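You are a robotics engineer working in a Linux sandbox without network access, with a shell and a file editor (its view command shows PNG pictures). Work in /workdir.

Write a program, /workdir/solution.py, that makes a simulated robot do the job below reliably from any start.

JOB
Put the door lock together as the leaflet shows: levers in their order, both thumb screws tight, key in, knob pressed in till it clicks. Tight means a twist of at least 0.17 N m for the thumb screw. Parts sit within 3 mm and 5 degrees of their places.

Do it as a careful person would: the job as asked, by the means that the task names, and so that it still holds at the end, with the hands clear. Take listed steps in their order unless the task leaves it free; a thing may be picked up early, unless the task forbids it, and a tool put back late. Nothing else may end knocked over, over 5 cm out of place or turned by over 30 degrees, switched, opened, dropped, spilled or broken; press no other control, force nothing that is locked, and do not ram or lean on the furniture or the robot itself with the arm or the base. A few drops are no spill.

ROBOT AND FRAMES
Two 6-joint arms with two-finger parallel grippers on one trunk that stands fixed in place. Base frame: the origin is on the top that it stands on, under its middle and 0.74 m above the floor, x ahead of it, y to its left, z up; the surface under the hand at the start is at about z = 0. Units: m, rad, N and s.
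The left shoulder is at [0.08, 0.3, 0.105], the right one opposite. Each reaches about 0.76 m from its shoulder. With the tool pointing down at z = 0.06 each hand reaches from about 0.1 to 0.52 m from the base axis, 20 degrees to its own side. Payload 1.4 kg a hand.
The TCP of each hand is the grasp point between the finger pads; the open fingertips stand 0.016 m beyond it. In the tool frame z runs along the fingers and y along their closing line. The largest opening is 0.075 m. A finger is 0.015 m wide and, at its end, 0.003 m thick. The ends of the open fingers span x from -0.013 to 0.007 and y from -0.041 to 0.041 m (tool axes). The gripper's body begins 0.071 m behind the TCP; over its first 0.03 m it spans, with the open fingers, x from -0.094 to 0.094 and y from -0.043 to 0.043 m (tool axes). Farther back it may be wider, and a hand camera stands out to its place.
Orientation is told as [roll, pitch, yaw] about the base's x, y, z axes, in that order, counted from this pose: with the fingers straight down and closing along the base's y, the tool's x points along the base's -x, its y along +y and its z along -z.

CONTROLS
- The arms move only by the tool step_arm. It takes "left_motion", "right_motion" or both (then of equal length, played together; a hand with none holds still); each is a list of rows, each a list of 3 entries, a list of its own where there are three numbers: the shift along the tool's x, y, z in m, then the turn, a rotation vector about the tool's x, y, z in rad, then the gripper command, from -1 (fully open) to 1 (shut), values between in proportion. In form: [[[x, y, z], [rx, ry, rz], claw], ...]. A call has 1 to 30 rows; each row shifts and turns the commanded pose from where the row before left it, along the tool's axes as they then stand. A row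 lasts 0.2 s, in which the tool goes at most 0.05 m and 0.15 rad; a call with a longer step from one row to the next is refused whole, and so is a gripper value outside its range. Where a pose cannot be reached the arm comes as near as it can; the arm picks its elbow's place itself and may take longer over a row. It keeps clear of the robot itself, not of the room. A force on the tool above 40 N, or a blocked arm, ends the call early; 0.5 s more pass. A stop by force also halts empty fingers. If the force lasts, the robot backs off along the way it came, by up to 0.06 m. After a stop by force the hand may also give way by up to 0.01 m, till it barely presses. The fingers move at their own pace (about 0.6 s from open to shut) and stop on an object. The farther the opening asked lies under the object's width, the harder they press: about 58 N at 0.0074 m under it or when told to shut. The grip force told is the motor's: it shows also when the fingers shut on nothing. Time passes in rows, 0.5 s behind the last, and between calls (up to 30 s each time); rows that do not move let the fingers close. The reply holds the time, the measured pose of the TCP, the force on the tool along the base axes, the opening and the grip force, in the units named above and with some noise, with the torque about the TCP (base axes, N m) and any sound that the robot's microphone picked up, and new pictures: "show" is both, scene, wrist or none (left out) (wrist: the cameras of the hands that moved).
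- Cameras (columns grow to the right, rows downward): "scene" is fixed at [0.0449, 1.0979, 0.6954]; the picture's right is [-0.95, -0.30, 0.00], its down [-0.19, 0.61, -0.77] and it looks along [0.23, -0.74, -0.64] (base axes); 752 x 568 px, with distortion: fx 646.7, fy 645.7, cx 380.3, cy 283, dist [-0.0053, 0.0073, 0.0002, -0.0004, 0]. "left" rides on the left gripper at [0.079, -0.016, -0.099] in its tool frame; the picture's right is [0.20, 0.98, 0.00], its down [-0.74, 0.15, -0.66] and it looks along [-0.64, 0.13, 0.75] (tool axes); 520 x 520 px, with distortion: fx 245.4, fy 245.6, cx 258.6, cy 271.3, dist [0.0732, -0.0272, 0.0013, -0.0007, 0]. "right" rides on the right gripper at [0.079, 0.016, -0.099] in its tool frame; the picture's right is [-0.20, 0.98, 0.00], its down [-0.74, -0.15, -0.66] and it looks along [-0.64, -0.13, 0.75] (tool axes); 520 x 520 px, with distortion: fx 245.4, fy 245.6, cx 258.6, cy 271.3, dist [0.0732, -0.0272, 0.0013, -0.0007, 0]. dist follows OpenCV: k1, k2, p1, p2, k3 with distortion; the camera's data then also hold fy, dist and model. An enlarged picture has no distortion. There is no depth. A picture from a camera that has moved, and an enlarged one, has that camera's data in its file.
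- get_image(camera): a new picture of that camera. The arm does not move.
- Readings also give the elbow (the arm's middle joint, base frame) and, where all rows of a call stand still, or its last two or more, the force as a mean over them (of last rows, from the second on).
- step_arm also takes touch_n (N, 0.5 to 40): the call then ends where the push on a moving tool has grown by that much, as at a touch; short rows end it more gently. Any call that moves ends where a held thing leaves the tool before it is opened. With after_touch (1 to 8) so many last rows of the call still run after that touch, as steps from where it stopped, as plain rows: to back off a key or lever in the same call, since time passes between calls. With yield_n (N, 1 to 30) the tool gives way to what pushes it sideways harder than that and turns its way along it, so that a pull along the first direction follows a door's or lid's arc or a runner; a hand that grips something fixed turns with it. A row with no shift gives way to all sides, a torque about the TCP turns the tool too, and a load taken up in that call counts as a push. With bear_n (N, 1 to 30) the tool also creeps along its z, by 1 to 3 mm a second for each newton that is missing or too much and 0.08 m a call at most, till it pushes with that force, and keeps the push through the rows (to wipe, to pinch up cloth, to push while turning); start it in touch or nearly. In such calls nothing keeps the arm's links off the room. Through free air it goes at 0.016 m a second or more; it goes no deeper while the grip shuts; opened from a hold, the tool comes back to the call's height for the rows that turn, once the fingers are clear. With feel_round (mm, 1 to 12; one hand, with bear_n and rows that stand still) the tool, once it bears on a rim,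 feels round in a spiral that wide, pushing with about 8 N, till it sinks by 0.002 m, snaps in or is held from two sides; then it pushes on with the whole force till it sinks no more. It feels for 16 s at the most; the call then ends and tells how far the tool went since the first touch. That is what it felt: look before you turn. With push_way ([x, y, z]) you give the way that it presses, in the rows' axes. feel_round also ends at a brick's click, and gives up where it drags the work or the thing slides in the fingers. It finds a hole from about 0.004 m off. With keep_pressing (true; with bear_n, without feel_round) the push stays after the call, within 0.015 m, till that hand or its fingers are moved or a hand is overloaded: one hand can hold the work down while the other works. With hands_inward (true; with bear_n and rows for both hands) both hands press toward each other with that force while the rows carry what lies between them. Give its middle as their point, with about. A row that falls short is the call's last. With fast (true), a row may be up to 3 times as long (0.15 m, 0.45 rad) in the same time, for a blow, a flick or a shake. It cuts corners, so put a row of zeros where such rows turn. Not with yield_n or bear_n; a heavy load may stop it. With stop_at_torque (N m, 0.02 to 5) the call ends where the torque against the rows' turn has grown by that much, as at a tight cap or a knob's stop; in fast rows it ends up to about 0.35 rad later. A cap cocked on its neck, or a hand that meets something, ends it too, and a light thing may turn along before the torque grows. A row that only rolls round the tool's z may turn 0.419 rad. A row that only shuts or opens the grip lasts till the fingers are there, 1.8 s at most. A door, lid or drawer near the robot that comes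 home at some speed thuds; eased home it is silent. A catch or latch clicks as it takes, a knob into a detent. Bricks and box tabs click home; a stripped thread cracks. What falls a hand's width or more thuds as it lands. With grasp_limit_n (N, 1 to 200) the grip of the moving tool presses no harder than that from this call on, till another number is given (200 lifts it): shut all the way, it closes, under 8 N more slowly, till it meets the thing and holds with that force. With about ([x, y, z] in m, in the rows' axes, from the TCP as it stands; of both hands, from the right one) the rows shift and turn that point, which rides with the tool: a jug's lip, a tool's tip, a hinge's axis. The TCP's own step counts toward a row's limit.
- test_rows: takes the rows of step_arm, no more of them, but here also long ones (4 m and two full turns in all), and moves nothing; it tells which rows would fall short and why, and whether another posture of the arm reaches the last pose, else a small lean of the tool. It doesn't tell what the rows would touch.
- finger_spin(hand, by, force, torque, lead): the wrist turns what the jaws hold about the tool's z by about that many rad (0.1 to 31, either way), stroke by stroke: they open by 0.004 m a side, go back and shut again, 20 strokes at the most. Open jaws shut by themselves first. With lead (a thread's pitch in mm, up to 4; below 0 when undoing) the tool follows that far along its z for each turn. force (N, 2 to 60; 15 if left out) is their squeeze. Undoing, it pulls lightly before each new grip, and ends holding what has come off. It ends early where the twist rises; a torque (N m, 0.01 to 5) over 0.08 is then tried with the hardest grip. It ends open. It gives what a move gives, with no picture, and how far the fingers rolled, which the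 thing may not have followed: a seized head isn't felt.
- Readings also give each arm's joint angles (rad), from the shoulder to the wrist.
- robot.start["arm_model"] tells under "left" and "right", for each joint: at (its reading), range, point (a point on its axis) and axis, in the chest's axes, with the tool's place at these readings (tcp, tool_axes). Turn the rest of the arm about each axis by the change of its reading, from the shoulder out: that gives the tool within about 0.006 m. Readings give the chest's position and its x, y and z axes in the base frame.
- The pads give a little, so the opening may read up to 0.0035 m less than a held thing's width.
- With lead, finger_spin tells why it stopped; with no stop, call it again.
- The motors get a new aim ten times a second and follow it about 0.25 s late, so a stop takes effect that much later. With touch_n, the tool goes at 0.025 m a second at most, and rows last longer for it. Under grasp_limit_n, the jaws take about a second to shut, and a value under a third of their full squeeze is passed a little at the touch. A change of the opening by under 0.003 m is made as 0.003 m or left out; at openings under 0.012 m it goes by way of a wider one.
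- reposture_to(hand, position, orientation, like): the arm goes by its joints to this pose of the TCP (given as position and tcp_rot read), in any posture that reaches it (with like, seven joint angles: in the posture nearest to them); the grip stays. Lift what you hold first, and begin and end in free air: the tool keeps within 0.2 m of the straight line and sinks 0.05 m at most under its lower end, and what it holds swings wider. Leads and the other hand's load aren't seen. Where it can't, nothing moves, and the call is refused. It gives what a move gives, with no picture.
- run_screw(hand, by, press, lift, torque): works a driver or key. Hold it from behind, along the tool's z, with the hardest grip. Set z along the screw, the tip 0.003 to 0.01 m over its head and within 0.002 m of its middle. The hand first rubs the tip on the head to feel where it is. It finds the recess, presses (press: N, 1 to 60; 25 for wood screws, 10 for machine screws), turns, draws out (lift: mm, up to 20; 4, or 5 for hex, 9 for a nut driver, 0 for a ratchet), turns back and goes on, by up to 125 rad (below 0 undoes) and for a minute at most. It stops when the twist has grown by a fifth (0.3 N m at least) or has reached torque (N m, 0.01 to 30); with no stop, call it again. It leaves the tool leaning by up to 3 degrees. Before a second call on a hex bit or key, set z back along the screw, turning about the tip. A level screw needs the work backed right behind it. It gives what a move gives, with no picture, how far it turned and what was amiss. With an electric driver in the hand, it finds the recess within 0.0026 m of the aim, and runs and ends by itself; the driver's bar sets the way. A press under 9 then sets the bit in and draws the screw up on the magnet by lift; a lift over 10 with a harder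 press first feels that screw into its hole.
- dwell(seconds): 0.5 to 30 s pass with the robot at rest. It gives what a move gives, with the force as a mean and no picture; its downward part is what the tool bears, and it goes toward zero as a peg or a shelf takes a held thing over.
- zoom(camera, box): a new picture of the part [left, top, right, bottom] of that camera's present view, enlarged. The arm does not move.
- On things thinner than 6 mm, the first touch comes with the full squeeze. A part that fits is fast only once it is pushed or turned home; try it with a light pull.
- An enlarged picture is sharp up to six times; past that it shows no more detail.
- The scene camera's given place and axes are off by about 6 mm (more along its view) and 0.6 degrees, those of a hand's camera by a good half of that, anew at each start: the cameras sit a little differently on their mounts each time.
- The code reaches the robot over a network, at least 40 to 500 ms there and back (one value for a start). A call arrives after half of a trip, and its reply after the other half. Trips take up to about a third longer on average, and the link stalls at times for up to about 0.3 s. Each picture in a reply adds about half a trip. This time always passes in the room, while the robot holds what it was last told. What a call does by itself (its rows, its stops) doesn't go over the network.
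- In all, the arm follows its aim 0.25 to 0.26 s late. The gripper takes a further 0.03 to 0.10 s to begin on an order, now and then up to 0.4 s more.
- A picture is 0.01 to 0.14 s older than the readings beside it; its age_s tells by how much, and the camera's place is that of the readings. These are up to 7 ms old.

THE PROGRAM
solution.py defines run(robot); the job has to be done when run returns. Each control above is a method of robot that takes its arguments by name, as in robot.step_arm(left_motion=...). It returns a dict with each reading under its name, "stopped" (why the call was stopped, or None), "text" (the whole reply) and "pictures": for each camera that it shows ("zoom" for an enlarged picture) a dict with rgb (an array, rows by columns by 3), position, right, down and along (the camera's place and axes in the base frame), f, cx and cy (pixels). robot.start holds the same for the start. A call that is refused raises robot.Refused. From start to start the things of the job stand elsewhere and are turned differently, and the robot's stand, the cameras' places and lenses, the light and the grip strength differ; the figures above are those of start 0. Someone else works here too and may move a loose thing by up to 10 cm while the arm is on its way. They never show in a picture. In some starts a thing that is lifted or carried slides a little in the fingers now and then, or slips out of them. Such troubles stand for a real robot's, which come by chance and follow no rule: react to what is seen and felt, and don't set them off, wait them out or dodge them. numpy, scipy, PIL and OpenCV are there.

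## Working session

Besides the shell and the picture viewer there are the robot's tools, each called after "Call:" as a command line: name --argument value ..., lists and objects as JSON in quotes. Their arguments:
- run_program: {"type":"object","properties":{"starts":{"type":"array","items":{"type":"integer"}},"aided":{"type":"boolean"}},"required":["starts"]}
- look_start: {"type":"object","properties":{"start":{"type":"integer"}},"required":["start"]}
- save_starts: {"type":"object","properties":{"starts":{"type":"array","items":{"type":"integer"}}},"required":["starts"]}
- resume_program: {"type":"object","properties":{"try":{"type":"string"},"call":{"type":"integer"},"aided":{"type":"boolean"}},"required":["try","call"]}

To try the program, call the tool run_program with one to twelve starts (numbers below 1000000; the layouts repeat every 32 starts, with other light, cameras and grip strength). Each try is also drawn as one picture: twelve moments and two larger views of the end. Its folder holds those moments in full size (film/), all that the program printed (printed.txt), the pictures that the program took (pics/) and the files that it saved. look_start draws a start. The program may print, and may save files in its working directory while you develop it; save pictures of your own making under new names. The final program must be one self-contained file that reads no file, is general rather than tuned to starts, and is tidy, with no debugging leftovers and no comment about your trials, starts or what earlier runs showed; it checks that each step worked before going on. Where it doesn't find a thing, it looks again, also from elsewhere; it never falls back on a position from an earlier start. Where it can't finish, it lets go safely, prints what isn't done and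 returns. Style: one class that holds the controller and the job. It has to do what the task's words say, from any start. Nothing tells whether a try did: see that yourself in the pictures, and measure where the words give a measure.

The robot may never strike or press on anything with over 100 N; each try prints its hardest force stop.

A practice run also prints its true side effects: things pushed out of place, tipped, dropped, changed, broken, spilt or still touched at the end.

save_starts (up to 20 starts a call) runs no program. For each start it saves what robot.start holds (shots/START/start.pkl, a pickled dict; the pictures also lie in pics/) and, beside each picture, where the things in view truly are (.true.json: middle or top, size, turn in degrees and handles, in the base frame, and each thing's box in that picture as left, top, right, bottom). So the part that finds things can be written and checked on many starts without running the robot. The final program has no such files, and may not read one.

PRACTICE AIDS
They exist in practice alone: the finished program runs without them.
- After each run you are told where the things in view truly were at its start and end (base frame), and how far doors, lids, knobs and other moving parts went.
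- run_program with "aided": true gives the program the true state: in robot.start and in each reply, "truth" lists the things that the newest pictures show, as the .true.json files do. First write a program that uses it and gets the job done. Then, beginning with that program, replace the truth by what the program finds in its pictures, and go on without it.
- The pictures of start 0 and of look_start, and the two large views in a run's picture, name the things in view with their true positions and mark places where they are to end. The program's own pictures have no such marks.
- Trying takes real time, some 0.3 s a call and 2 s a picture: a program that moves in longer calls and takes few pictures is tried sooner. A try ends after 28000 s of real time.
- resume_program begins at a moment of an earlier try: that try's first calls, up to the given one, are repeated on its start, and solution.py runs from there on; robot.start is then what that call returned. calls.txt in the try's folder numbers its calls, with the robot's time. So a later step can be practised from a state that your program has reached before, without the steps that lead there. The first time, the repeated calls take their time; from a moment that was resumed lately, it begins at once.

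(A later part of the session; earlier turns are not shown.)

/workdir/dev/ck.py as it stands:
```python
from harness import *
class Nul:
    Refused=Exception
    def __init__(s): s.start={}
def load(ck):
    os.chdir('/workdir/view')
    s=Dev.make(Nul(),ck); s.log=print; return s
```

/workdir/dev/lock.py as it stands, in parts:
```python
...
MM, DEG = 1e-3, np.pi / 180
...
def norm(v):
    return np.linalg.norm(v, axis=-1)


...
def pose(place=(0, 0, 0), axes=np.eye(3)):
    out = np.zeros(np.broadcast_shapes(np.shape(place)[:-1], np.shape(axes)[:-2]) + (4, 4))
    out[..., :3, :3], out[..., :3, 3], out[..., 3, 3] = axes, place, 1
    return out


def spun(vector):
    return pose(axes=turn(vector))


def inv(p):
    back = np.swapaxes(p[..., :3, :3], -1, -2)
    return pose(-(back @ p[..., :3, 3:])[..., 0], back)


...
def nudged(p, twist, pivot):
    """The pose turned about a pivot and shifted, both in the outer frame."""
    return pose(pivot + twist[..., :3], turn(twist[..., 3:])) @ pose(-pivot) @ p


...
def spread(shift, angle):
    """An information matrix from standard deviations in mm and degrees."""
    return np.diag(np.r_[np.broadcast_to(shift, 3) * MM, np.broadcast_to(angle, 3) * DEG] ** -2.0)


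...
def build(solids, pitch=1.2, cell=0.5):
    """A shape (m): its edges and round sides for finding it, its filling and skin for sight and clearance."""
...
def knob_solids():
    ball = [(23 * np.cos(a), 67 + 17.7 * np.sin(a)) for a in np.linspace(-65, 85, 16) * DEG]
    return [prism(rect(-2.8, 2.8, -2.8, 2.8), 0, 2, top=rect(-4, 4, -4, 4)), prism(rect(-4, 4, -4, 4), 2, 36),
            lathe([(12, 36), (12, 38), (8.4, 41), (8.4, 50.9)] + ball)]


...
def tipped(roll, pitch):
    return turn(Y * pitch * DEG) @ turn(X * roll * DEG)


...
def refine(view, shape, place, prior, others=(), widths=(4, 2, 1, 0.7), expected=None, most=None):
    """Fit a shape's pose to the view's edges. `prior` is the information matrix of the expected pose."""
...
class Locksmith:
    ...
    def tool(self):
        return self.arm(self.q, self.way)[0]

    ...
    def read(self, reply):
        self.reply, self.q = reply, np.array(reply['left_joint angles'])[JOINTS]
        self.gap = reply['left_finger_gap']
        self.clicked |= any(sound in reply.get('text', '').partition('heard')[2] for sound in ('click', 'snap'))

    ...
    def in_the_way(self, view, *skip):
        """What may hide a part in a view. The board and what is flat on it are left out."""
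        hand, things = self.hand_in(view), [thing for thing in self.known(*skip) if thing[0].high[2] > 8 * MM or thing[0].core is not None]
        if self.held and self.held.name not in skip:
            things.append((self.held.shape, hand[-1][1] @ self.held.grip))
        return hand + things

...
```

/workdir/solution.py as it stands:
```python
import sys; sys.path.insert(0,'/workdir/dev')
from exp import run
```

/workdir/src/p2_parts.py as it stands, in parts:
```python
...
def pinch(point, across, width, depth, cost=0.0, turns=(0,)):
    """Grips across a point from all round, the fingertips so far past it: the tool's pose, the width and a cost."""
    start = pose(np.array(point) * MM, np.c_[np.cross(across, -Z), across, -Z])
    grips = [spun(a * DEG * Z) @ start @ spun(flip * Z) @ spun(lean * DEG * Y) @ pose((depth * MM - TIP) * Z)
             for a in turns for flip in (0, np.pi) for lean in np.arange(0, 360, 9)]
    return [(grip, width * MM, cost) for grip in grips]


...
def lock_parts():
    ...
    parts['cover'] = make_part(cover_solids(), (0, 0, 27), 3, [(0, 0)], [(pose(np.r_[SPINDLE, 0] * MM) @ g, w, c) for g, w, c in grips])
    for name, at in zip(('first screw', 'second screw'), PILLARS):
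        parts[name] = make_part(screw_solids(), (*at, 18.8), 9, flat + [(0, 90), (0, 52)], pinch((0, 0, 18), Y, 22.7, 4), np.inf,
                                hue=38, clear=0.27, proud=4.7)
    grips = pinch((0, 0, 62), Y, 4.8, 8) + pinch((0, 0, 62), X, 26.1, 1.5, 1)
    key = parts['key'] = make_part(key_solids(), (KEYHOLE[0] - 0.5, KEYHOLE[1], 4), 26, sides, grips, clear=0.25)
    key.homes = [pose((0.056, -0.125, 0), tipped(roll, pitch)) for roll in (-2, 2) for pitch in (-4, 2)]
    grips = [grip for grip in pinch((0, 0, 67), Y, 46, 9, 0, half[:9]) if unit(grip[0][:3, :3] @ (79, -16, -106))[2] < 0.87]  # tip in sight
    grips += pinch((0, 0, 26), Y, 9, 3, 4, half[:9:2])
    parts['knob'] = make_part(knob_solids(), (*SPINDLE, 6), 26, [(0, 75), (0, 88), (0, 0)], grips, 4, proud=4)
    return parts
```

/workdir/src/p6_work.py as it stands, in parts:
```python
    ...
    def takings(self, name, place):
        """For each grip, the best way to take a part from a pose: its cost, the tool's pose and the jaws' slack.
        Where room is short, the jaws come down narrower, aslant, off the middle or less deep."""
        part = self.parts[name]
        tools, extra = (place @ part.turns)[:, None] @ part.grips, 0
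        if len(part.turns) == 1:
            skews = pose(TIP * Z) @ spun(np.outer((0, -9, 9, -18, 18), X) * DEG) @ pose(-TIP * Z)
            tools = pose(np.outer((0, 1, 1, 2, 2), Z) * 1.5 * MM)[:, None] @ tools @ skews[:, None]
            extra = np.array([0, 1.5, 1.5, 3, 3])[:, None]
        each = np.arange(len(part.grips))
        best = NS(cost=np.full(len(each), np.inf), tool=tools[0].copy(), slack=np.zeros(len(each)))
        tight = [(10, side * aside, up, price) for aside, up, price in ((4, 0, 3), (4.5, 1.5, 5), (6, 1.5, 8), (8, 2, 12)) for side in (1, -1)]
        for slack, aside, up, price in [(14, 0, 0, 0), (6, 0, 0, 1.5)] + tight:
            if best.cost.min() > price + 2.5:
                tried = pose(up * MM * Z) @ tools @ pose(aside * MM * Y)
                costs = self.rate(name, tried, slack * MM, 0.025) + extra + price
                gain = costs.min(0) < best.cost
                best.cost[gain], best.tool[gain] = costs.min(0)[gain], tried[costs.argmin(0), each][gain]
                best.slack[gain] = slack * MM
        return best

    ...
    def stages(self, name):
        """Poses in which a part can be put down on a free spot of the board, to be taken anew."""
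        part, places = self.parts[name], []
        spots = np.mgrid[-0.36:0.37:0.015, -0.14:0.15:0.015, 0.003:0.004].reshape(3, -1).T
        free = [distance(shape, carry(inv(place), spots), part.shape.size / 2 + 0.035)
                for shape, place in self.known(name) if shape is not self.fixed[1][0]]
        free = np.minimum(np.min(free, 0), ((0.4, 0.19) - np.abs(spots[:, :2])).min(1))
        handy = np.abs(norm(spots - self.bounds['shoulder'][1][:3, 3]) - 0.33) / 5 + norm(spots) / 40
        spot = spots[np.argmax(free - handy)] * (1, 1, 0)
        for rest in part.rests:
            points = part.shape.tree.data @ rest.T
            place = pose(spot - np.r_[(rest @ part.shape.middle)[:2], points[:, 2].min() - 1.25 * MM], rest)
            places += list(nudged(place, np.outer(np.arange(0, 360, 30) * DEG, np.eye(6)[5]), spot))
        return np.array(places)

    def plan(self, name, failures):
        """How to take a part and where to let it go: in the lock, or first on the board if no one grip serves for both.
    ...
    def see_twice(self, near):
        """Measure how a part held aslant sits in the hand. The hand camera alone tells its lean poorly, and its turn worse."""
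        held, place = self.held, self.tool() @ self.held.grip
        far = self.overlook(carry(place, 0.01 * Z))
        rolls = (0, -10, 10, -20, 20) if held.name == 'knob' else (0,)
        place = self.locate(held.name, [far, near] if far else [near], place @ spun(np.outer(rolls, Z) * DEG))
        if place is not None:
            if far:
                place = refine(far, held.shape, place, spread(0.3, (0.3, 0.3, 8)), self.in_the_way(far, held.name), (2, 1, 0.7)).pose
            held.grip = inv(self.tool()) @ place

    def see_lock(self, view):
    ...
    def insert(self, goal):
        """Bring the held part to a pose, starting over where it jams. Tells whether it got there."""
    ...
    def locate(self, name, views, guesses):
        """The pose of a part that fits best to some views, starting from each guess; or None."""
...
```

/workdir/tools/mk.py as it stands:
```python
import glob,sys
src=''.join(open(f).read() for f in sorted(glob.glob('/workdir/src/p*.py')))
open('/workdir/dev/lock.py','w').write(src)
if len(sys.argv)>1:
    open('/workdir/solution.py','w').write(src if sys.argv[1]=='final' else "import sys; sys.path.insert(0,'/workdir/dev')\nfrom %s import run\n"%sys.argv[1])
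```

```bash
cd /workdir && cat src/p3_vision.py
```

```text
# ---------------------------------------------------------------- pictures

def pose_of(picture):
    return pose(picture['position'], squared_up(np.c_[picture['right'], picture['down'], picture['along']]))


def make_view(picture):
    """A picture without distortion, its camera's pose and the strength and direction of its edges."""
    rgb, f, centre = picture['rgb'], picture['f'], np.array([picture['cx'], picture['cy']])
    if 'dist' in picture:
        lens, plain = (np.array([[f, 0, centre[0]], [0, fy, centre[1]], [0, 0, 1]]) for fy in (picture['fy'], f))
        rgb = cv2.undistort(rgb, lens, np.array(picture['dist'], float), None, plain)
    tensor = edge_tensor(rgb)
    noise = max(float(np.sqrt(np.median(tensor[..., 0] + tensor[..., 2]))), 0.002)
    return NS(rgb=rgb, f=f, centre=centre, pose=pose_of(picture), tool=None, tensor=tensor / noise ** 2, noise=noise,
              mask=np.pad(np.ones(np.array(rgb.shape[:2]) - 6, np.uint8), 3), maps={})


def edge_tensor(rgb):
    level = cv2.GaussianBlur(rgb.astype(np.float32), (0, 0), 0.7)
    local = cv2.GaussianBlur(level, (0, 0), 4) + 40
    gx, gy = (cv2.Scharr(level, -1, *d, scale=1 / 32) / local for d in ((1, 0), (0, 1)))
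    return np.dstack([(gx * gx).mean(2), (gx * gy).mean(2), (gy * gy).mean(2)])


def altered(view, **changes):
    return NS(**{**vars(view), 'maps': {}, **changes})


def blanked(view, mask, points, radius):
    """A view that shows only what a mask leaves, and nothing within so many pixels of some points."""
    mask = mask & view.mask
    for x, y in project(view, points)[0].clip(-99, 9999):
        cv2.circle(mask, (int(x), int(y)), int(radius), 0, -1)
    return altered(view, mask=mask, tensor=view.tensor * mask[..., None])


def px_per_mm(view, point):
    return view.f * MM / max(project(view, point)[1], 0.05)


def disc(width):
    return cv2.getStructuringElement(cv2.MORPH_ELLIPSE, (int(width) | 1,) * 2)


def sharp(view):
    """Which pixels lie on a sharp edge."""
    return (view.tensor[..., 0] + view.tensor[..., 2] > max(0.03 / view.noise, 4.5) ** 2).astype(np.uint8)


def coiled(view, point):
    """A view that shows only the patches full of fine edges, as a coil spring makes them."""
    scale = px_per_mm(view, point)
    patches = cv2.morphologyEx(cv2.morphologyEx(sharp(view), cv2.MORPH_CLOSE, disc(2.4 * scale)), cv2.MORPH_OPEN, disc(5 * scale))
    return altered(view, tensor=edge_tensor(cv2.GaussianBlur(100 + 100 * patches, (0, 0), 0.4 * scale)[..., None].repeat(3, 2)) / view.noise ** 2)


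def project(view, points):
    p = carry(inv(view.pose), points)
    return view.centre + view.f * p[..., :2] / np.maximum(p[..., 2:], 1e-3), p[..., 2]


def sight(view, pixels):
    """The directions in which the camera sees these pixels."""
    p = (np.asarray(pixels, float) - view.centre) / view.f
    return unit(np.concatenate([p, np.ones_like(p[..., :1])], -1) @ view.pose[:3, :3].T)


def ground(view, pixels, height=0.0):
    """Where the rays through these pixels meet a level."""
    rays, eye = sight(view, pixels), view.pose[:3, 3]
    return eye + rays * (height - eye[2]) / np.minimum(rays[..., 2:], -0.1)


def in_picture(view, pixels):
    x, y = np.clip(np.round(pixels), 0, np.array(view.mask.shape[::-1]) - 1).astype(int).T
    return view.mask[y, x] > 0


def edge_strength(tensor, nx, ny):
    """How surely an edge with this normal lies here, from 0 to 1, and its plain contrast."""
    across = tensor[..., 0] * nx * nx + 2 * tensor[..., 1] * nx * ny + tensor[..., 2] * ny * ny
    clear = np.sqrt(np.maximum(across - 3 * (tensor[..., 0] + tensor[..., 2] - across) - 4, 0))
    return clear / (clear + 4), np.sqrt(np.maximum(across, 0))


def edge_peaks(view, points, normals, reach):
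    """For each model point, the picture's edges along its normal: px per m there, their offsets (px) and weights."""
    pixels, depth = project(view, points)
    flat = normals @ view.pose[:3, :2]
    gain, flat, steps = view.f / depth / norm(flat), unit(flat), np.arange(-reach, reach + 1.0)
    at = (pixels[:, None] + steps[:, None] * flat[:, None]).astype(np.float32)
    sure, size = edge_strength(cv2.remap(view.tensor, at, None, cv2.INTER_LINEAR), flat[:, :1], flat[:, 1:])
    a, b, c = size[:, :-2], size[:, 1:-1], size[:, 2:]
    peak = (b >= a) & (b > c)
    return gain, steps[1:-1] + np.where(peak, 0.5 * (a - c) / np.minimum(a - 2 * b + c, -1e-9), 0), sure[:, 1:-1] * peak


def refine(view, shape, place, prior, others=(), widths=(4, 2, 1, 0.7), expected=None, most=None):
    """Fit a shape's pose to the view's edges. `prior` is the information matrix of the expected pose."""
    expected = place if expected is None else expected
    pivot = carry(expected, shape.middle)
    for width in widths:
        points, normals = outline(shape, place, view.pose[:3, 3], others, most)
        keep = in_picture(view, project(view, points)[0])
        if keep.sum() < 12:
            return NS(pose=place, score=0.0, count=0, share=0.0, info=prior, points=points)
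        points, normals = points[keep], normals[keep]
        gain, offsets, weights = edge_peaks(view, points, normals, int(3 * width) + 4)
        rows = np.c_[normals, np.cross(points - pivot, normals)] * gain[:, None]
        step, pull = np.zeros(6), twist_to(place, expected, pivot)
        for _ in range(8):
            miss = offsets - (rows @ step)[:, None]
            like = weights * np.exp(-0.5 * (miss / width) ** 2)
            trust = like / (like.sum(1, keepdims=True) + 0.15) / (2 * width) ** 2
            info = (rows.T * trust.sum(1)) @ rows + prior
            step += np.linalg.solve(info, rows.T @ (trust * miss).sum(1) + prior @ (pull - step))
        place = nudged(place, step, pivot)
    score = (weights * np.exp(-0.5 * (miss / 1.2) ** 2)).max(1)
    return NS(pose=place, score=float(score.mean()), count=len(score), share=keep.mean(), info=info, points=points)


def edge_maps(view, shrink):
    """Blurred maps of the edges in each of 12 directions, at a coarser scale."""
    if shrink not in view.maps:
        maps = []
        for a in np.arange(12, dtype=np.float32) * np.float32(np.pi / 12):
            sure = edge_strength(view.tensor, np.cos(a), np.sin(a))[0]
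            sure = cv2.dilate(cv2.blur(sure, (3, 3)), np.ones((shrink | 1,) * 2))[::shrink, ::shrink]
            maps.append(cv2.GaussianBlur(sure, (0, 0), 0.7))
        view.maps[shrink] = np.array(maps) - 0.5 * np.mean(maps, 0)
    return view.maps[shrink]


def slide(view, shape, places, reach, others=(), shrink=3, level=False):
    """Shift each pose across the picture (or along the table) to where its edges fit; gives (score, pose), best first."""
    eye, out = view.pose[:3, 3], []
    r = int(np.ceil(reach * view.f / max(project(view, carry(places[0], shape.middle))[1], 0.05) / shrink))
    padded = np.pad(edge_maps(view, shrink), ((0, 0), (2 * r, 2 * r), (2 * r, 2 * r)))
    windows = np.lib.stride_tricks.sliding_window_view(padded, (2 * r + 1, 2 * r + 1), (1, 2))
    for place in places:
        points, normals = outline(shape, place, eye, others, 500)
        cells = np.round(project(view, points)[0] / shrink).astype(int) + r
        keep = ((cells >= 0) & (cells < windows.shape[2:0:-1])).all(1)
        flat = normals[keep] @ view.pose[:3, :2]
        bins = np.round(np.arctan2(flat[:, 1], flat[:, 0]) / np.pi * 12).astype(int) % 12
        total = windows[bins, cells[keep, 1], cells[keep, 0]].sum(0) / (len(points) + 10)
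        middle = carry(place, shape.middle)
        best = np.array(np.unravel_index(total.argmax(), total.shape)[::-1])
        pixel = project(view, middle)[0] + (best - r) * shrink
        if level:
            moved = pose(ground(view, pixel, middle[2]) - middle) @ place
        else:
            moved = nudged(place, np.r_[0, 0, 0, np.cross(unit(middle - eye), sight(view, pixel))], eye)
        out.append((float(total.max()), moved))
    return sorted(out, key=lambda each: -each[0])


def hue_at(view, shape, place, others):
    """The hue (degrees) of a shape's visible skin, or None where glare or greyness hides it."""
    points = carry(place, shape.skin)
    pixels = project(view, points[in_sight(points, view.pose[:3, 3], [(shape, place), *others])])[0]
    x, y = np.round(pixels[in_picture(view, pixels)]).astype(int).T
    colours = view.rgb[y, x]
    plain = (colours.max(1) < 248) & (np.ptp(colours, axis=1) > 0.2 * colours.max(1) + 5)
    if plain.sum() < max(10, 0.2 * len(plain)):
        return None
    return 2.0 * np.median(cv2.cvtColor(colours[None, plain], cv2.COLOR_RGB2HSV)[0, :, 0])


def levelled(shape, place):
    """A rod's pose, made level and set on the table or the board if it is about at their height."""
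    axis, middle = place[:3, 2], carry(place, shape.middle)
    rise = min(np.array([TABLE, 0]) + shape.high[0] - middle[2], key=abs)
    return nudged(place, np.r_[0, 0, rise * (abs(rise) < 4 * MM), np.cross(axis, unit(axis * (1, 1, 0)))], middle)


def lying_about(shape, rests, fold, spot):
    """Poses in which a shape may lie on a spot."""
    out = []
    for rest in rests:
        points = shape.skin @ rest.T
        place = pose(spot - np.r_[(rest @ shape.middle)[:2], points[:, 2].min()], rest)
        span = 2 * np.pi / (fold if abs(rest[2, 2]) > 0.99 else 1)
        count = max(1, int(np.ceil(span * max(norm(np.ptp(points, axis=0)[:2]), 0.045) / 0.011)))
        out.append(nudged(place, np.outer(np.arange(count) * span / count, np.eye(6)[5]), spot))
    return out
```

```bash
cd /workdir && python - <<'EOF'
import re
p='src/p6_work.py'; s=open(p).read()
s=s.replace("""            extra = np.array([0, 1.5, 1.5, 3, 3])[:, None]
""","""            extra = np.array([0, 1.5, 1.5, 3, 3])[:, None]
        elif name == 'knob':  # the jaws square up its spindle, however it has rolled
            rolls = np.arange(0, 360, 18)
            tools = (place @ spun(np.outer(rolls, Z) * DEG))[:, None] @ part.grips
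            extra = np.where((rolls % 90 > 0)[:, None] & (part.widths > 0.02), np.inf, 0)
""")
s=s.replace("""            place = pose(spot - np.r_[(rest @ part.shape.middle)[:2], points[:, 2].min() - 1.25 * MM], rest)
            places += list(nudged(place, np.outer(np.arange(0, 360, 30) * DEG, np.eye(6)[5]), spot))
""","""            middle, low = rest @ part.shape.middle, points[:, 2].min()
            if norm(np.ptp(points[points[:, 2] < low + MM], axis=0)) > middle[2] - low:  # it stays like this
                place = pose(spot - np.r_[middle[:2], low - 1.25 * MM], rest)
                places += list(nudged(place, np.outer(np.arange(0, 360, 30) * DEG, np.eye(6)[5]), spot))
""")
s=s.replace("""        place = self.locate(held.name, [far, near] if far else [near], place @ spun(np.outer(rolls, Z) * DEG))
        if place is not None:
            if far:
                place = refine(far, held.shape, place, spread(0.3, (0.3, 0.3, 8)), self.in_the_way(far, held.name), (2, 1, 0.7)).pose
            held.grip = inv(self.tool()) @ place
""","""        for views in ([far, near], [near])[far is None:]:
            found = self.locate(held.name, views, place @ spun(np.outer(rolls, Z) * DEG))
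            if found is not None:
                fit = refine(views[0], held.shape, found, spread(0.3, (0.3, 0.3, 8)), self.in_the_way(views[0], held.name), (2, 1, 0.7))
                if fit.score > self.parts[held.name].clear:
                    held.grip = inv(self.tool()) @ fit.pose
                    return
""")
open(p,'w').write(s)
p='src/p2_parts.py'; s=open(p).read()
s=s.replace("grips += pinch((0, 0, 26), Y, 9, 3, 4, half[:9:2])","grips += pinch((0, 0, 26), Y, 9, 3, 4)")
open(p,'w').write(s)
EOF
python tools/mk.py exp; cat > tools/t_plan.py <<'EOF'
import sys; sys.path.insert(0,'/workdir/dev')
from ck import *
s=load('/workdir/'+sys.argv[1]); s.keep=lambda *a:0; s.allowed=lambda p:True
for n in s.parts:
    print(n,len(s.stages(n))//12,len(s.parts[n].rests))
for n in sys.argv[2:]:
    print(pp(s.things[n][1])); s.plan(n,0)
EOF
python tools/t_plan.py runs/021_start7/ck_brass_lever.pkl knob "first screw" key; head -40 view/summ.txt | cut -c1-260
```

```text
latch bolt 2 2
follower 5 5
spring 1 1
dead bolt 4 4
brass lever 2 2
copper lever 2 2
blue lever 2 2
cover 1 1
first screw 3 4
second screw 3 4
key 2 2
knob 0 3
[-320.7  -29.2    7.2  -98.4   26.3  133.4]
0 L [0.3972, 0.2942, 0.1141] [-0.01, 0.012, 0.002] R [0.3983, -0.2944, 0.1216] cam [0.0449 1.0979 0.6954] 646.7 (568, 752, 3) 245.4 (520, 520, 3) [0.0001, -0.0001, 0.1051]
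1 L [0.1863, 0.6296, 0.1107] [0.003, 0.009, 0.016] R [0.3987, -0.2953, 0.1224] cam [-0.1407 -0.5605  0.7634] 717.0 (568, 752, 3) 245.4 (520, 520, 3) [-0.0001, -0.0001, 0.105]
2 L [0.1859, 0.6295, 0.109] [0.003, 0.011, 0.019] R [0.3982, -0.2949, 0.1216] cam [-0.0946 -0.2856  1.0382] 741.7 (568, 752, 3) 245.4 (520, 520, 3) [0.0002, 0.0001, 0.105]
3 L [0.3977, 0.2941, 0.1139] [-0.01, 0.01, 0.004] R [0.3986, -0.2944, 0.1219] cam [-0.5701  0.9983  1.0607] 750.6 (568, 752, 3) 245.4 (520, 520, 3) [0.0002, -0.0, 0.1049]
4 L [0.3976, 0.2942, 0.1144] [-0.011, 0.01, 0.003] R [0.3982, -0.2949, 0.1218] cam [-0.0382  1.3034  0.9327] 750.6 (568, 752, 3) 245.4 (520, 520, 3) [0.0001, -0.0, 0.105]
5 L [0.3979, 0.2934, 0.1145] [-0.012, 0.01, 0.004] R [0.3983, -0.2951, 0.122] cam [-0.0463  0.3959  1.1517] 580.9 (568, 752, 3) 245.4 (520, 520, 3) [-0.0001, 0.0, 0.105]
6 L [0.1862, 0.6296, 0.1018] [0.004, 0.009, 0.015] R [0.3978, -0.2945, 0.1212] cam [-0.163  -0.2437  1.0256] 743.2 (568, 752, 3) 245.4 (520, 520, 3) [-0.0, 0.0001, 0.105]
7 L [0.3977, 0.2943, 0.1095] [-0.014, 0.007, 0.005] R [0.3979, -0.2949, 0.1215] cam [-0.2283  1.207   0.9874] 750.6 (568, 752, 3) 245.4 (520, 520, 3) [-0.0001, 0.0002, 0.1049]
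8 L [0.3976, 0.2943, 0.1135] [-0.011, 0.011, 0.002] R [0.3982, -0.2946, 0.1218] cam [-0.5547  1.0547  0.9759] 750.6 (568, 752, 3) 245.4 (520, 520, 3) [0.0001, 0.0002, 0.105]
9 L [0.3978, 0.2941, 0.1148] [-0.012, 0.011, 0.005] R [0.3981, -0.2946, 0.1221] cam [-0.0266  0.9079  0.7996] 663.7 (568, 752, 3) 245.4 (520, 520, 3) [-0.0001, 0.0, 0.105]
10 L [0.3973, 0.2943, 0.1143] [-0.011, 0.014, 0.003] R [0.3986, -0.2952, 0.1217] cam [-0.073   1.2868  0.9531] 750.6 (568, 752, 3) 245.4 (520, 520, 3) [-0.0002, 0.0001, 0.1051]
11 L [0.1863, 0.63, 0.1088] [0.005, 0.009, 0.019] R [0.3977, -0.2942, 0.1221] cam [-0.0512 -0.4217  0.9707] 750.6 (568, 752, 3) 245.4 (520, 520, 3) [0.0, 0.0001, 0.105]
12 L [0.3977, 0.2945, 0.1137] [-0.01, 0.011, 0.005] R [0.3986, -0.2941, 0.1217] cam [-0.2272  0.7412  0.9529] 654.3 (568, 752, 3) 245.4 (520, 520, 3) [0.0001, 0.0002, 0.105]
13 L [0.3971, 0.2948, 0.1102] [-0.012, 0.01, 0.005] R [0.3984, -0.2938, 0.1217] cam [-0.0097  1.3911  0.8658] 750.6 (568, 752, 3) 245.4 (520, 520, 3) [-0.0, -0.0, 0.1051]
14 L [0.3971, 0.2944, 0.1149] [-0.012, 0.012, 0.003] R [0.3977, -0.2942, 0.1224] cam [0.0183 0.957  0.8238] 684.5 (568, 752, 3) 245.4 (520, 520, 3) [-0.0, 0.0001, 0.1051]
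15 L [0.3978, 0.2938, 0.1136] [-0.014, 0.012, 0.004] R [0.3984, -0.2945, 0.1218] cam [-0.0848  0.8795  0.8227] 661.6 (568, 752, 3) 245.4 (520, 520, 3) [-0.0001, -0.0001, 0.105]
16 L [0.3974, 0.2942, 0.1107] [-0.01, 0.014, 0.005] R [0.3991, -0.2948, 0.1213] cam [-0.3902  0.9264  1.1962] 750.6 (568, 752, 3) 245.4 (520, 520, 3) [0.0002, 0.0001, 0.105]
17 L [0.398, 0.2938, 0.1158] [-0.012, 0.01, 0.005] R [0.3981, -0.2949, 0.1231] cam [-0.0867 -0.4672  0.9002] 750.6 (568, 752, 3) 245.4 (520, 520, 3) [-0.0001, 0.0, 0.1049]
18 L [0.3974, 0.2944, 0.1145] [-0.01, 0.01, 0.005] R [0.3977, -0.2944, 0.1216] cam [-0.2814  1.2006  0.9942] 750.6 (568, 752, 3) 245.4 (520, 520, 3) [0.0, -0.0, 0.105]
19 L [0.3973, 0.2943, 0.1142] [-0.012, 0.012, 0.005] R [0.3983, -0.2953, 0.1217] cam [-0.2341  1.1071  1.0955] 750.6 (568, 752, 3) 245.4 (520, 520, 3) [-0.0, -0.0001, 0.105]
20 L [0.1863, 0.6292, 0.1099] [0.004, 0.009, 0.016] R [0.3976, -0.2944, 0.1223] cam [-0.2371 -0.5062  0.763 ] 750.6 (568, 752, 3) 245.4 (520, 520, 3) [-0.0001, 0.0002, 0.1051]
21 L [0.3978, 0.2938, 0.1147] [-0.01, 0.011, 0.005] R [0.3987, -0.2949, 0.1217] cam [-0.0759  1.0502  0.7205] 644.8 (568, 752, 3) 245.4 (520, 520, 3) [-0.0001, 0.0, 0.105]
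22 L [0.1865, 0.63, 0.1116] [0.004, 0.007, 0.016] R [0.3981, -0.2951, 0.124] cam [-0.0739 -0.4939  0.8292] 692.0 (568, 752, 3) 245.4 (520, 520, 3) [-0.0, -0.0001, 0.105]
23 L [0.3972, 0.2942, 0.1141] [-0.012, 0.014, 0.005] R [0.3984, -0.2948, 0.1219] cam [-0.5448  1.1195  0.9778] 750.6 (568, 752, 3) 245.4 (520, 520, 3) [-0.0001, 0.0002, 0.105]
24 L [0.3979, 0.2946, 0.1144] [-0.009, 0.013, 0.007] R [0.3977, -0.2943, 0.1222] cam [0.0629 0.9909 0.8224] 729.7 (568, 752, 3) 245.4 (520, 520, 3) [-0.0, 0.0, 0.105]
25 L [0.3975, 0.2939, 0.1079] [-0.01, 0.01, 0.005] R [0.3987, -0.2947, 0.1212] cam [0.0653 1.1084 0.7182] 648.0 (568, 752, 3) 245.4 (520, 520, 3) [0.0, 0.0001, 0.105]
26 L [0.3981, 0.2934, 0.1133] [-0.012, 0.009, 0.004] R [0.399, -0.2956, 0.1222] cam [-0.1583  1.0264  0.7541] 660.7 (568, 752, 3) 245.4 (520, 520, 3) [-0.0, 0.0001, 0.1049]
27 L [0.1859, 0.6291, 0.1093] [0.004, 0.01, 0.018] R [0.398, -0.2967, 0.1224] cam [-0.2456 -0.4807  0.7285] 710.0 (568, 752, 3) 245.4 (520, 520, 3) [0.0001, 0.0001, 0.1051]
28 L [0.3984, 0.294, 0.11] [-0.011, 0.009, 0.002] R [0.3986, -0.2946, 0.1221] cam [0.1336 0.9474 0.8458] 613.2 (568, 752, 3) 245.4 (520, 520, 3) [-0.0001, 0.0001, 0.105]
29 L [0.3974, 0.2943, 0.1206] [-0.011, 0.012, 0.005] R [0.3973, -0.2947, 0.1265] cam [-0.2376  1.333   1.4314] 750.6 (568, 752, 3) 245.4 (520, 520, 3) [-0.0, -0.0001, 0.1048]
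30 L [0.3982, 0.2943, 0.1142] [-0.011, 0.01, 0.002] R [0.3974, -0.2947, 0.1223] cam [-0.2338  0.7159  0.9719] 678.1 (568, 752, 3) 245.4 (520, 520, 3) [0.0001, 0.0001, 0.1049]
31 L [0.398, 0.2937, 0.1177] [-0.014, 0.012, 0.006] R [0.3985, -0.2946, 0.1243] cam [0.044  0.9953 0.8702] 656.7 (568, 752, 3) 245.4 (520, 520, 3) [0.0, -0.0002, 0.1051]
latch bolt 32
    0 [0.148, 0.466, 0.018] [0.135, 0.042, 0.019] -70.0 12 [0.0, 0.036]
    1 [0.205, 0.369, 0.018] [0.135, 0.042, 0.019] -96.0 27 [-0.004, 0.039]
    2 [0.465, 0.637, 0.022] [0.135, 0.042, 0.019] 95.0 0 [0.012, 0.031]
    3 [0.179, 0.366, 0.022] [0.135, 0.042, 0.019] -91.0 0 [0.012, 0.031]
    4 [0.435, 0.495, 0.022] [0.135, 0.042, 0.019] -90.0 0 [0.012, 0.031]
    5 [0.424, 0.49, 0.022] [0.135, 0.042, 0.019] -60.0 0 [0.012, 0.031]
    6 [0.441, 0.377, 0.022] [0.135, 0.042, 0.019] 75.0 0 [0.012, 0.031]Traceback (most recent call last):
  File "/workdir/tools/t_plan.py", line 7, in <module>
    print(pp(s.things[n][1])); s.plan(n,0)
                               ~~~~~~^^^^^
  File "/workdir/dev/harness.py", line 57, in plan
    t=time.time(); P=super().plan(name,k)
                     ~~~~~~~~~~~~^^^^^^^^
  File "/workdir/dev/lock.py", line 1354, in plan
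    between = self.rate(name, stages[:, None] @ part.grips, 0.01, 0.025) + part.costs / 2
                              ~~~~~~~~~~~~~~~~^~~~~~~~~~~~
ValueError: matmul: Input operand 1 has a mismatch in its core dimension 0, with gufunc signature (n?,k),(k,m?)->(n?,m?) (size 4 is different from 1)
```

```bash
cd /workdir && python - <<'EOF'
import sys; sys.path.insert(0,'dev')
from lock import *
sh=build(knob_solids())
for a in (72,73,74,75):
    p=sh.tree.data@tipped(0,a).T; z=sh.tree.data[:,2]
    print(a,(p[z<.01,2].min()*1e3).round(2),(p[z>.05,2].min()*1e3).round(2))
EOF
grep -n -A33 "^knob" view/summ.txt | cut -c1-90 | head -36
```

```text
72 -2.91 -1.81
73 -2.97 -2.97
74 -3.02 -4.13
75 -3.08 -5.29
```

```bash
cd /workdir && sed -i 's/\[(0, 75), (0, 88), (0, 0)\]/[(0, 73), (0, 88), (0, 0)]/' src/p2_parts.py && python tools/mk.py exp && python tools/t_plan.py runs/021_start7/ck_brass_lever.pkl knob "first screw" key | tail -8; grep -n "knob" view/summ.txt | head; grep -A32 "door knob" view/summ.txt | cut -c1-80
```

```text
key 2 2
knob 1 3
[-320.7  -29.2    7.2  -98.4   26.3  133.4]
PLAN knob 0 STAGE at [-336.6  -24.9   23.6] tip [ 2.7  0.  27.4] w 9.0+14 lean 44/44 goal [ -80.  115.    4. -107.    0.  145.] 2s
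[-308.8  -46.3   -0.2    0.1   -0.8   17. ]
PLAN first screw 0 final at [-309.2  -46.4   29.8] tip [ 0.  0. 14.] w 22.7+14 lean 1/0 goal [-58.  -2.  19.   0.   0.   0.] 1s
[  54.3 -123.7    0.8    0.9   -2.3   -0.7]
PLAN key 0 final at [  51.5 -124.7   70.7] tip [ 0.  0. 54.] w 4.8+14 lean 2/0 goal [ -6. -41.   4.   0.   0.   0.] 0s
381:door knob 31
door knob 31
    0 [0.335, 0.558, 0.028] [0.046, 0.046, 0.084] -87.0 75 [-0.014, 0.07]
    1 [0.357, 0.66, 0.02] [0.046, 0.046, 0.084] -62.0 84 [-0.007, 0.048]
    2 [0.332, 0.602, 0.027] [0.046, 0.046, 0.084] -128.0 73 [-0.007, 0.062]
    3 [0.314, 0.618, 0.027] [0.046, 0.046, 0.084] -4.0 73 [-0.007, 0.062]
    4 [0.302, 0.555, 0.027] [0.046, 0.046, 0.084] -92.0 73 [-0.007, 0.062]
    5 [0.37, 0.649, 0.024] [0.046, 0.046, 0.084] 131.0 92 [0.0, 0.048]
    6 [0.345, 0.632, 0.028] [0.046, 0.046, 0.084] 146.0 74 [-0.009, 0.064]
    7 [0.317, 0.607, 0.027] [0.046, 0.046, 0.084] -112.0 73 [-0.007, 0.062]
    8 [0.308, 0.603, 0.027] [0.046, 0.046, 0.084] 91.0 73 [-0.007, 0.062]
    9 [0.311, 0.662, 0.02] [0.046, 0.046, 0.084] -88.0 84 [-0.007, 0.048]
    10 [0.311, 0.616, 0.027] [0.046, 0.046, 0.084] 43.0 73 [-0.007, 0.062]
    11 [0.343, 0.604, 0.027] [0.046, 0.046, 0.084] 98.0 73 [-0.007, 0.062]
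    12 [0.294, 0.703, 0.016] [0.046, 0.046, 0.084] 67.0 75 [-0.026, 0.059]
    13 [0.323, 0.569, 0.027] [0.046, 0.046, 0.084] -51.0 73 [-0.007, 0.062]
    14 [0.372, 0.62, 0.027] [0.046, 0.046, 0.084] 93.0 73 [-0.01, 0.064]
    15 [0.374, 0.608, 0.027] [0.046, 0.046, 0.084] -79.0 73 [-0.007, 0.062]
    16 [0.338, 0.65, 0.025] [0.046, 0.046, 0.084] 26.0 69 [-0.012, 0.062]
    18 [0.355, 0.663, 0.02] [0.046, 0.046, 0.084] -55.0 84 [-0.007, 0.048]
    19 [0.428, 0.626, 0.027] [0.046, 0.046, 0.084] -112.0 75 [-0.009, 0.063]
    20 [0.372, 0.759, 0.016] [0.046, 0.046, 0.084] -75.0 74 [-0.025, 0.057]
    21 [0.392, 0.644, 0.024] [0.046, 0.046, 0.084] 8.0 92 [-0.004, 0.051]
    22 [0.315, 0.668, 0.02] [0.046, 0.046, 0.084] -70.0 84 [-0.007, 0.048]
    23 [0.312, 0.584, 0.028] [0.046, 0.046, 0.084] -105.0 74 [-0.009, 0.064]
    24 [0.337, 0.712, 0.016] [0.046, 0.046, 0.084] 178.0 74 [-0.025, 0.058]
    25 [0.379, 0.616, 0.028] [0.046, 0.046, 0.084] 0.0 74 [-0.01, 0.065]
    26 [0.351, 0.693, 0.015] [0.046, 0.046, 0.084] -43.0 73 [-0.019, 0.05]
    27 [0.336, 0.642, 0.024] [0.046, 0.046, 0.084] 149.0 92 [-0.004, 0.051]
    28 [0.292, 0.615, 0.027] [0.046, 0.046, 0.084] -128.0 73 [-0.007, 0.062]
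    29 [0.357, 0.659, 0.022] [0.046, 0.046, 0.084] 31.0 63 [-0.018, 0.062]
    30 [0.319, 0.572, 0.027] [0.046, 0.046, 0.084] -56.0 73 [-0.007, 0.062]
    31 [0.332, 0.623, 0.027] [0.046, 0.046, 0.084] -124.0 73 [-0.007, 0.062]
lock case 32
```

Call:
run_program --starts '[10,4]'

```text
start 10: the program ran to its end; ended at 878 s after 399 calls; force stops 0; side effects: none; picture: runs/032_start10/film.png
truly, at the start (base frame, m): latch bolt middle [0.455, 0.365, 0.022], turned 82.0 degrees; spindle follower middle [0.41, 0.667, 0.014], turned -51.0 degrees; coil spring middle [0.534, 0.271, 0.006], turned 20.0 degrees; dead bolt middle [0.202, 0.451, 0.022], turned 18.0 degrees; brass lock lever middle [0.31, 0.064, 0.023], turned -90.0 degrees; copper lock lever middle [0.2, 0.064, 0.023], turned -90.0 degrees; blued lock lever middle [0.255, 0.064, 0.023], turned -90.0 degrees; lock cover middle [0.425, 0.035, 0.03], turned -90.0 degrees; door key middle [0.205, 0.198, 0.05], turned -90.0 degrees; thumb screw middle [0.205, 0.534, 0.025], turned 92.0 degrees; thumb screw middle [0.522, 0.145, 0.011], turned 98.0 degrees; door knob middle [0.311, 0.616, 0.027], turned 43.0 degrees; lock case middle [0.33, 0.25, 0.026], turned -90.0 degrees; lock parts board middle [0.33, 0.25, 0.026], turned -90.0 degrees; striped cloth middle [0.626, -0.116, 0.026], its own corners [[0.558, -0.107, 0.001], [0.621, -0.235, 0.001], [0.604, -0.209, 0.057], [0.653, 0.046, 0.001]], 18% lying open; door lock leaflet middle [0.6, 0.55, 0.133], turned -90.0 degrees
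truly, at the end (base frame, m): latch bolt middle [0.356, 0.229, 0.029], turned -90.0 degrees; spindle follower middle [0.357, 0.274, 0.03], turned -91.0 degrees; coil spring middle [0.534, 0.271, 0.006], turned 20.0 degrees; dead bolt middle [0.202, 0.451, 0.022], turned 18.0 degrees; brass lock lever middle [0.31, 0.064, 0.023], turned -90.0 degrees; copper lock lever middle [0.2, 0.064, 0.023], turned -90.0 degrees; blued lock lever middle [0.255, 0.064, 0.023], turned -90.0 degrees; lock cover middle [0.425, 0.035, 0.03], turned -90.0 degrees; door key middle [0.205, 0.198, 0.05], turned -90.0 degrees; thumb screw middle [0.205, 0.534, 0.025], turned 92.0 degrees; thumb screw middle [0.522, 0.145, 0.011], turned 98.0 degrees; door knob middle [0.311, 0.616, 0.027], turned 43.0 degrees; lock case middle [0.33, 0.25, 0.026], turned -90.0 degrees; lock parts board middle [0.33, 0.25, 0.026], turned -90.0 degrees; striped cloth middle [0.626, -0.116, 0.026], its own corners [[0.558, -0.107, 0.001], [0.621, -0.235, 0.001], [0.604, -0.209, 0.057], [0.653, 0.046, 0.001]], 18% lying open; door lock leaflet middle [0.6, 0.55, 0.133], turned -90.0 degrees
Stopped: the spring would not go into its place. Not done: put in the spring, put in the dead bolt, put in the brass lever, put in the copper lever, put in the blue lever, put in the cover, put in the first screw, put in the second screw, tighten the first screw, tighten the second screw, put in the key, put in the knob, press the knob in.
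2 399 1033

start 4: the program ran to its end; ended at 2443 s after 1232 calls; force stops 0; side effects: none; picture: runs/032_start4/film.png
truly, at the start (base frame, m): latch bolt middle [0.435, 0.495, 0.022], turned -90.0 degrees; spindle follower middle [0.521, 0.138, 0.01], turned 81.0 degrees; coil spring middle [0.424, 0.629, 0.018], turned -120.0 degrees; dead bolt middle [0.203, 0.6, 0.022], turned 12.0 degrees; brass lock lever middle [0.31, 0.064, 0.023], turned -90.0 degrees; copper lock lever middle [0.2, 0.064, 0.023], turned -90.0 degrees; blued lock lever middle [0.255, 0.064, 0.023], turned -90.0 degrees; lock cover middle [0.425, 0.035, 0.03], turned -90.0 degrees; door key middle [0.205, 0.198, 0.05], turned -90.0 degrees; thumb screw middle [0.265, 0.47, 0.025], turned -74.0 degrees; door knob middle [0.302, 0.555, 0.027], turned -92.0 degrees; lock case middle [0.33, 0.25, 0.026], turned -90.0 degrees; lock parts board middle [0.33, 0.25, 0.026], turned -90.0 degrees; striped cloth middle [0.626, -0.116, 0.026], its own corners [[0.558, -0.107, 0.001], [0.621, -0.235, 0.001], [0.604, -0.209, 0.057], [0.653, 0.046, 0.001]], 18% lying open; door lock leaflet middle [0.607, 0.544, 0.133], turned -89.0 degrees
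truly, at the end (base frame, m): latch bolt middle [0.356, 0.226, 0.029], turned -90.0 degrees; spindle follower middle [0.356, 0.273, 0.03], turned -90.0 degrees; dead bolt middle [0.308, 0.223, 0.029], turned -90.0 degrees; lock cover middle [0.33, 0.249, 0.045], turned -90.0 degrees; door key middle [0.289, 0.255, 0.053], turned -90.0 degrees; thumb screw middle [0.328, 0.308, 0.043], turned 147.0 degrees; thumb screw middle [0.332, 0.198, 0.043], turned -21.0 degrees; door knob middle [0.356, 0.269, 0.059], turned 179.0 degrees; lock case middle [0.33, 0.25, 0.026], turned -90.0 degrees; lock parts board middle [0.33, 0.25, 0.026], turned -90.0 degrees; striped cloth middle [0.626, -0.116, 0.026], its own corners [[0.558, -0.107, 0.001], [0.621, -0.235, 0.001], [0.604, -0.209, 0.057], [0.653, 0.046, 0.001]], 18% lying open; door lock leaflet middle [0.607, 0.544, 0.133], turned -89.0 degrees
The lock is put together.
12 1232 3680
```

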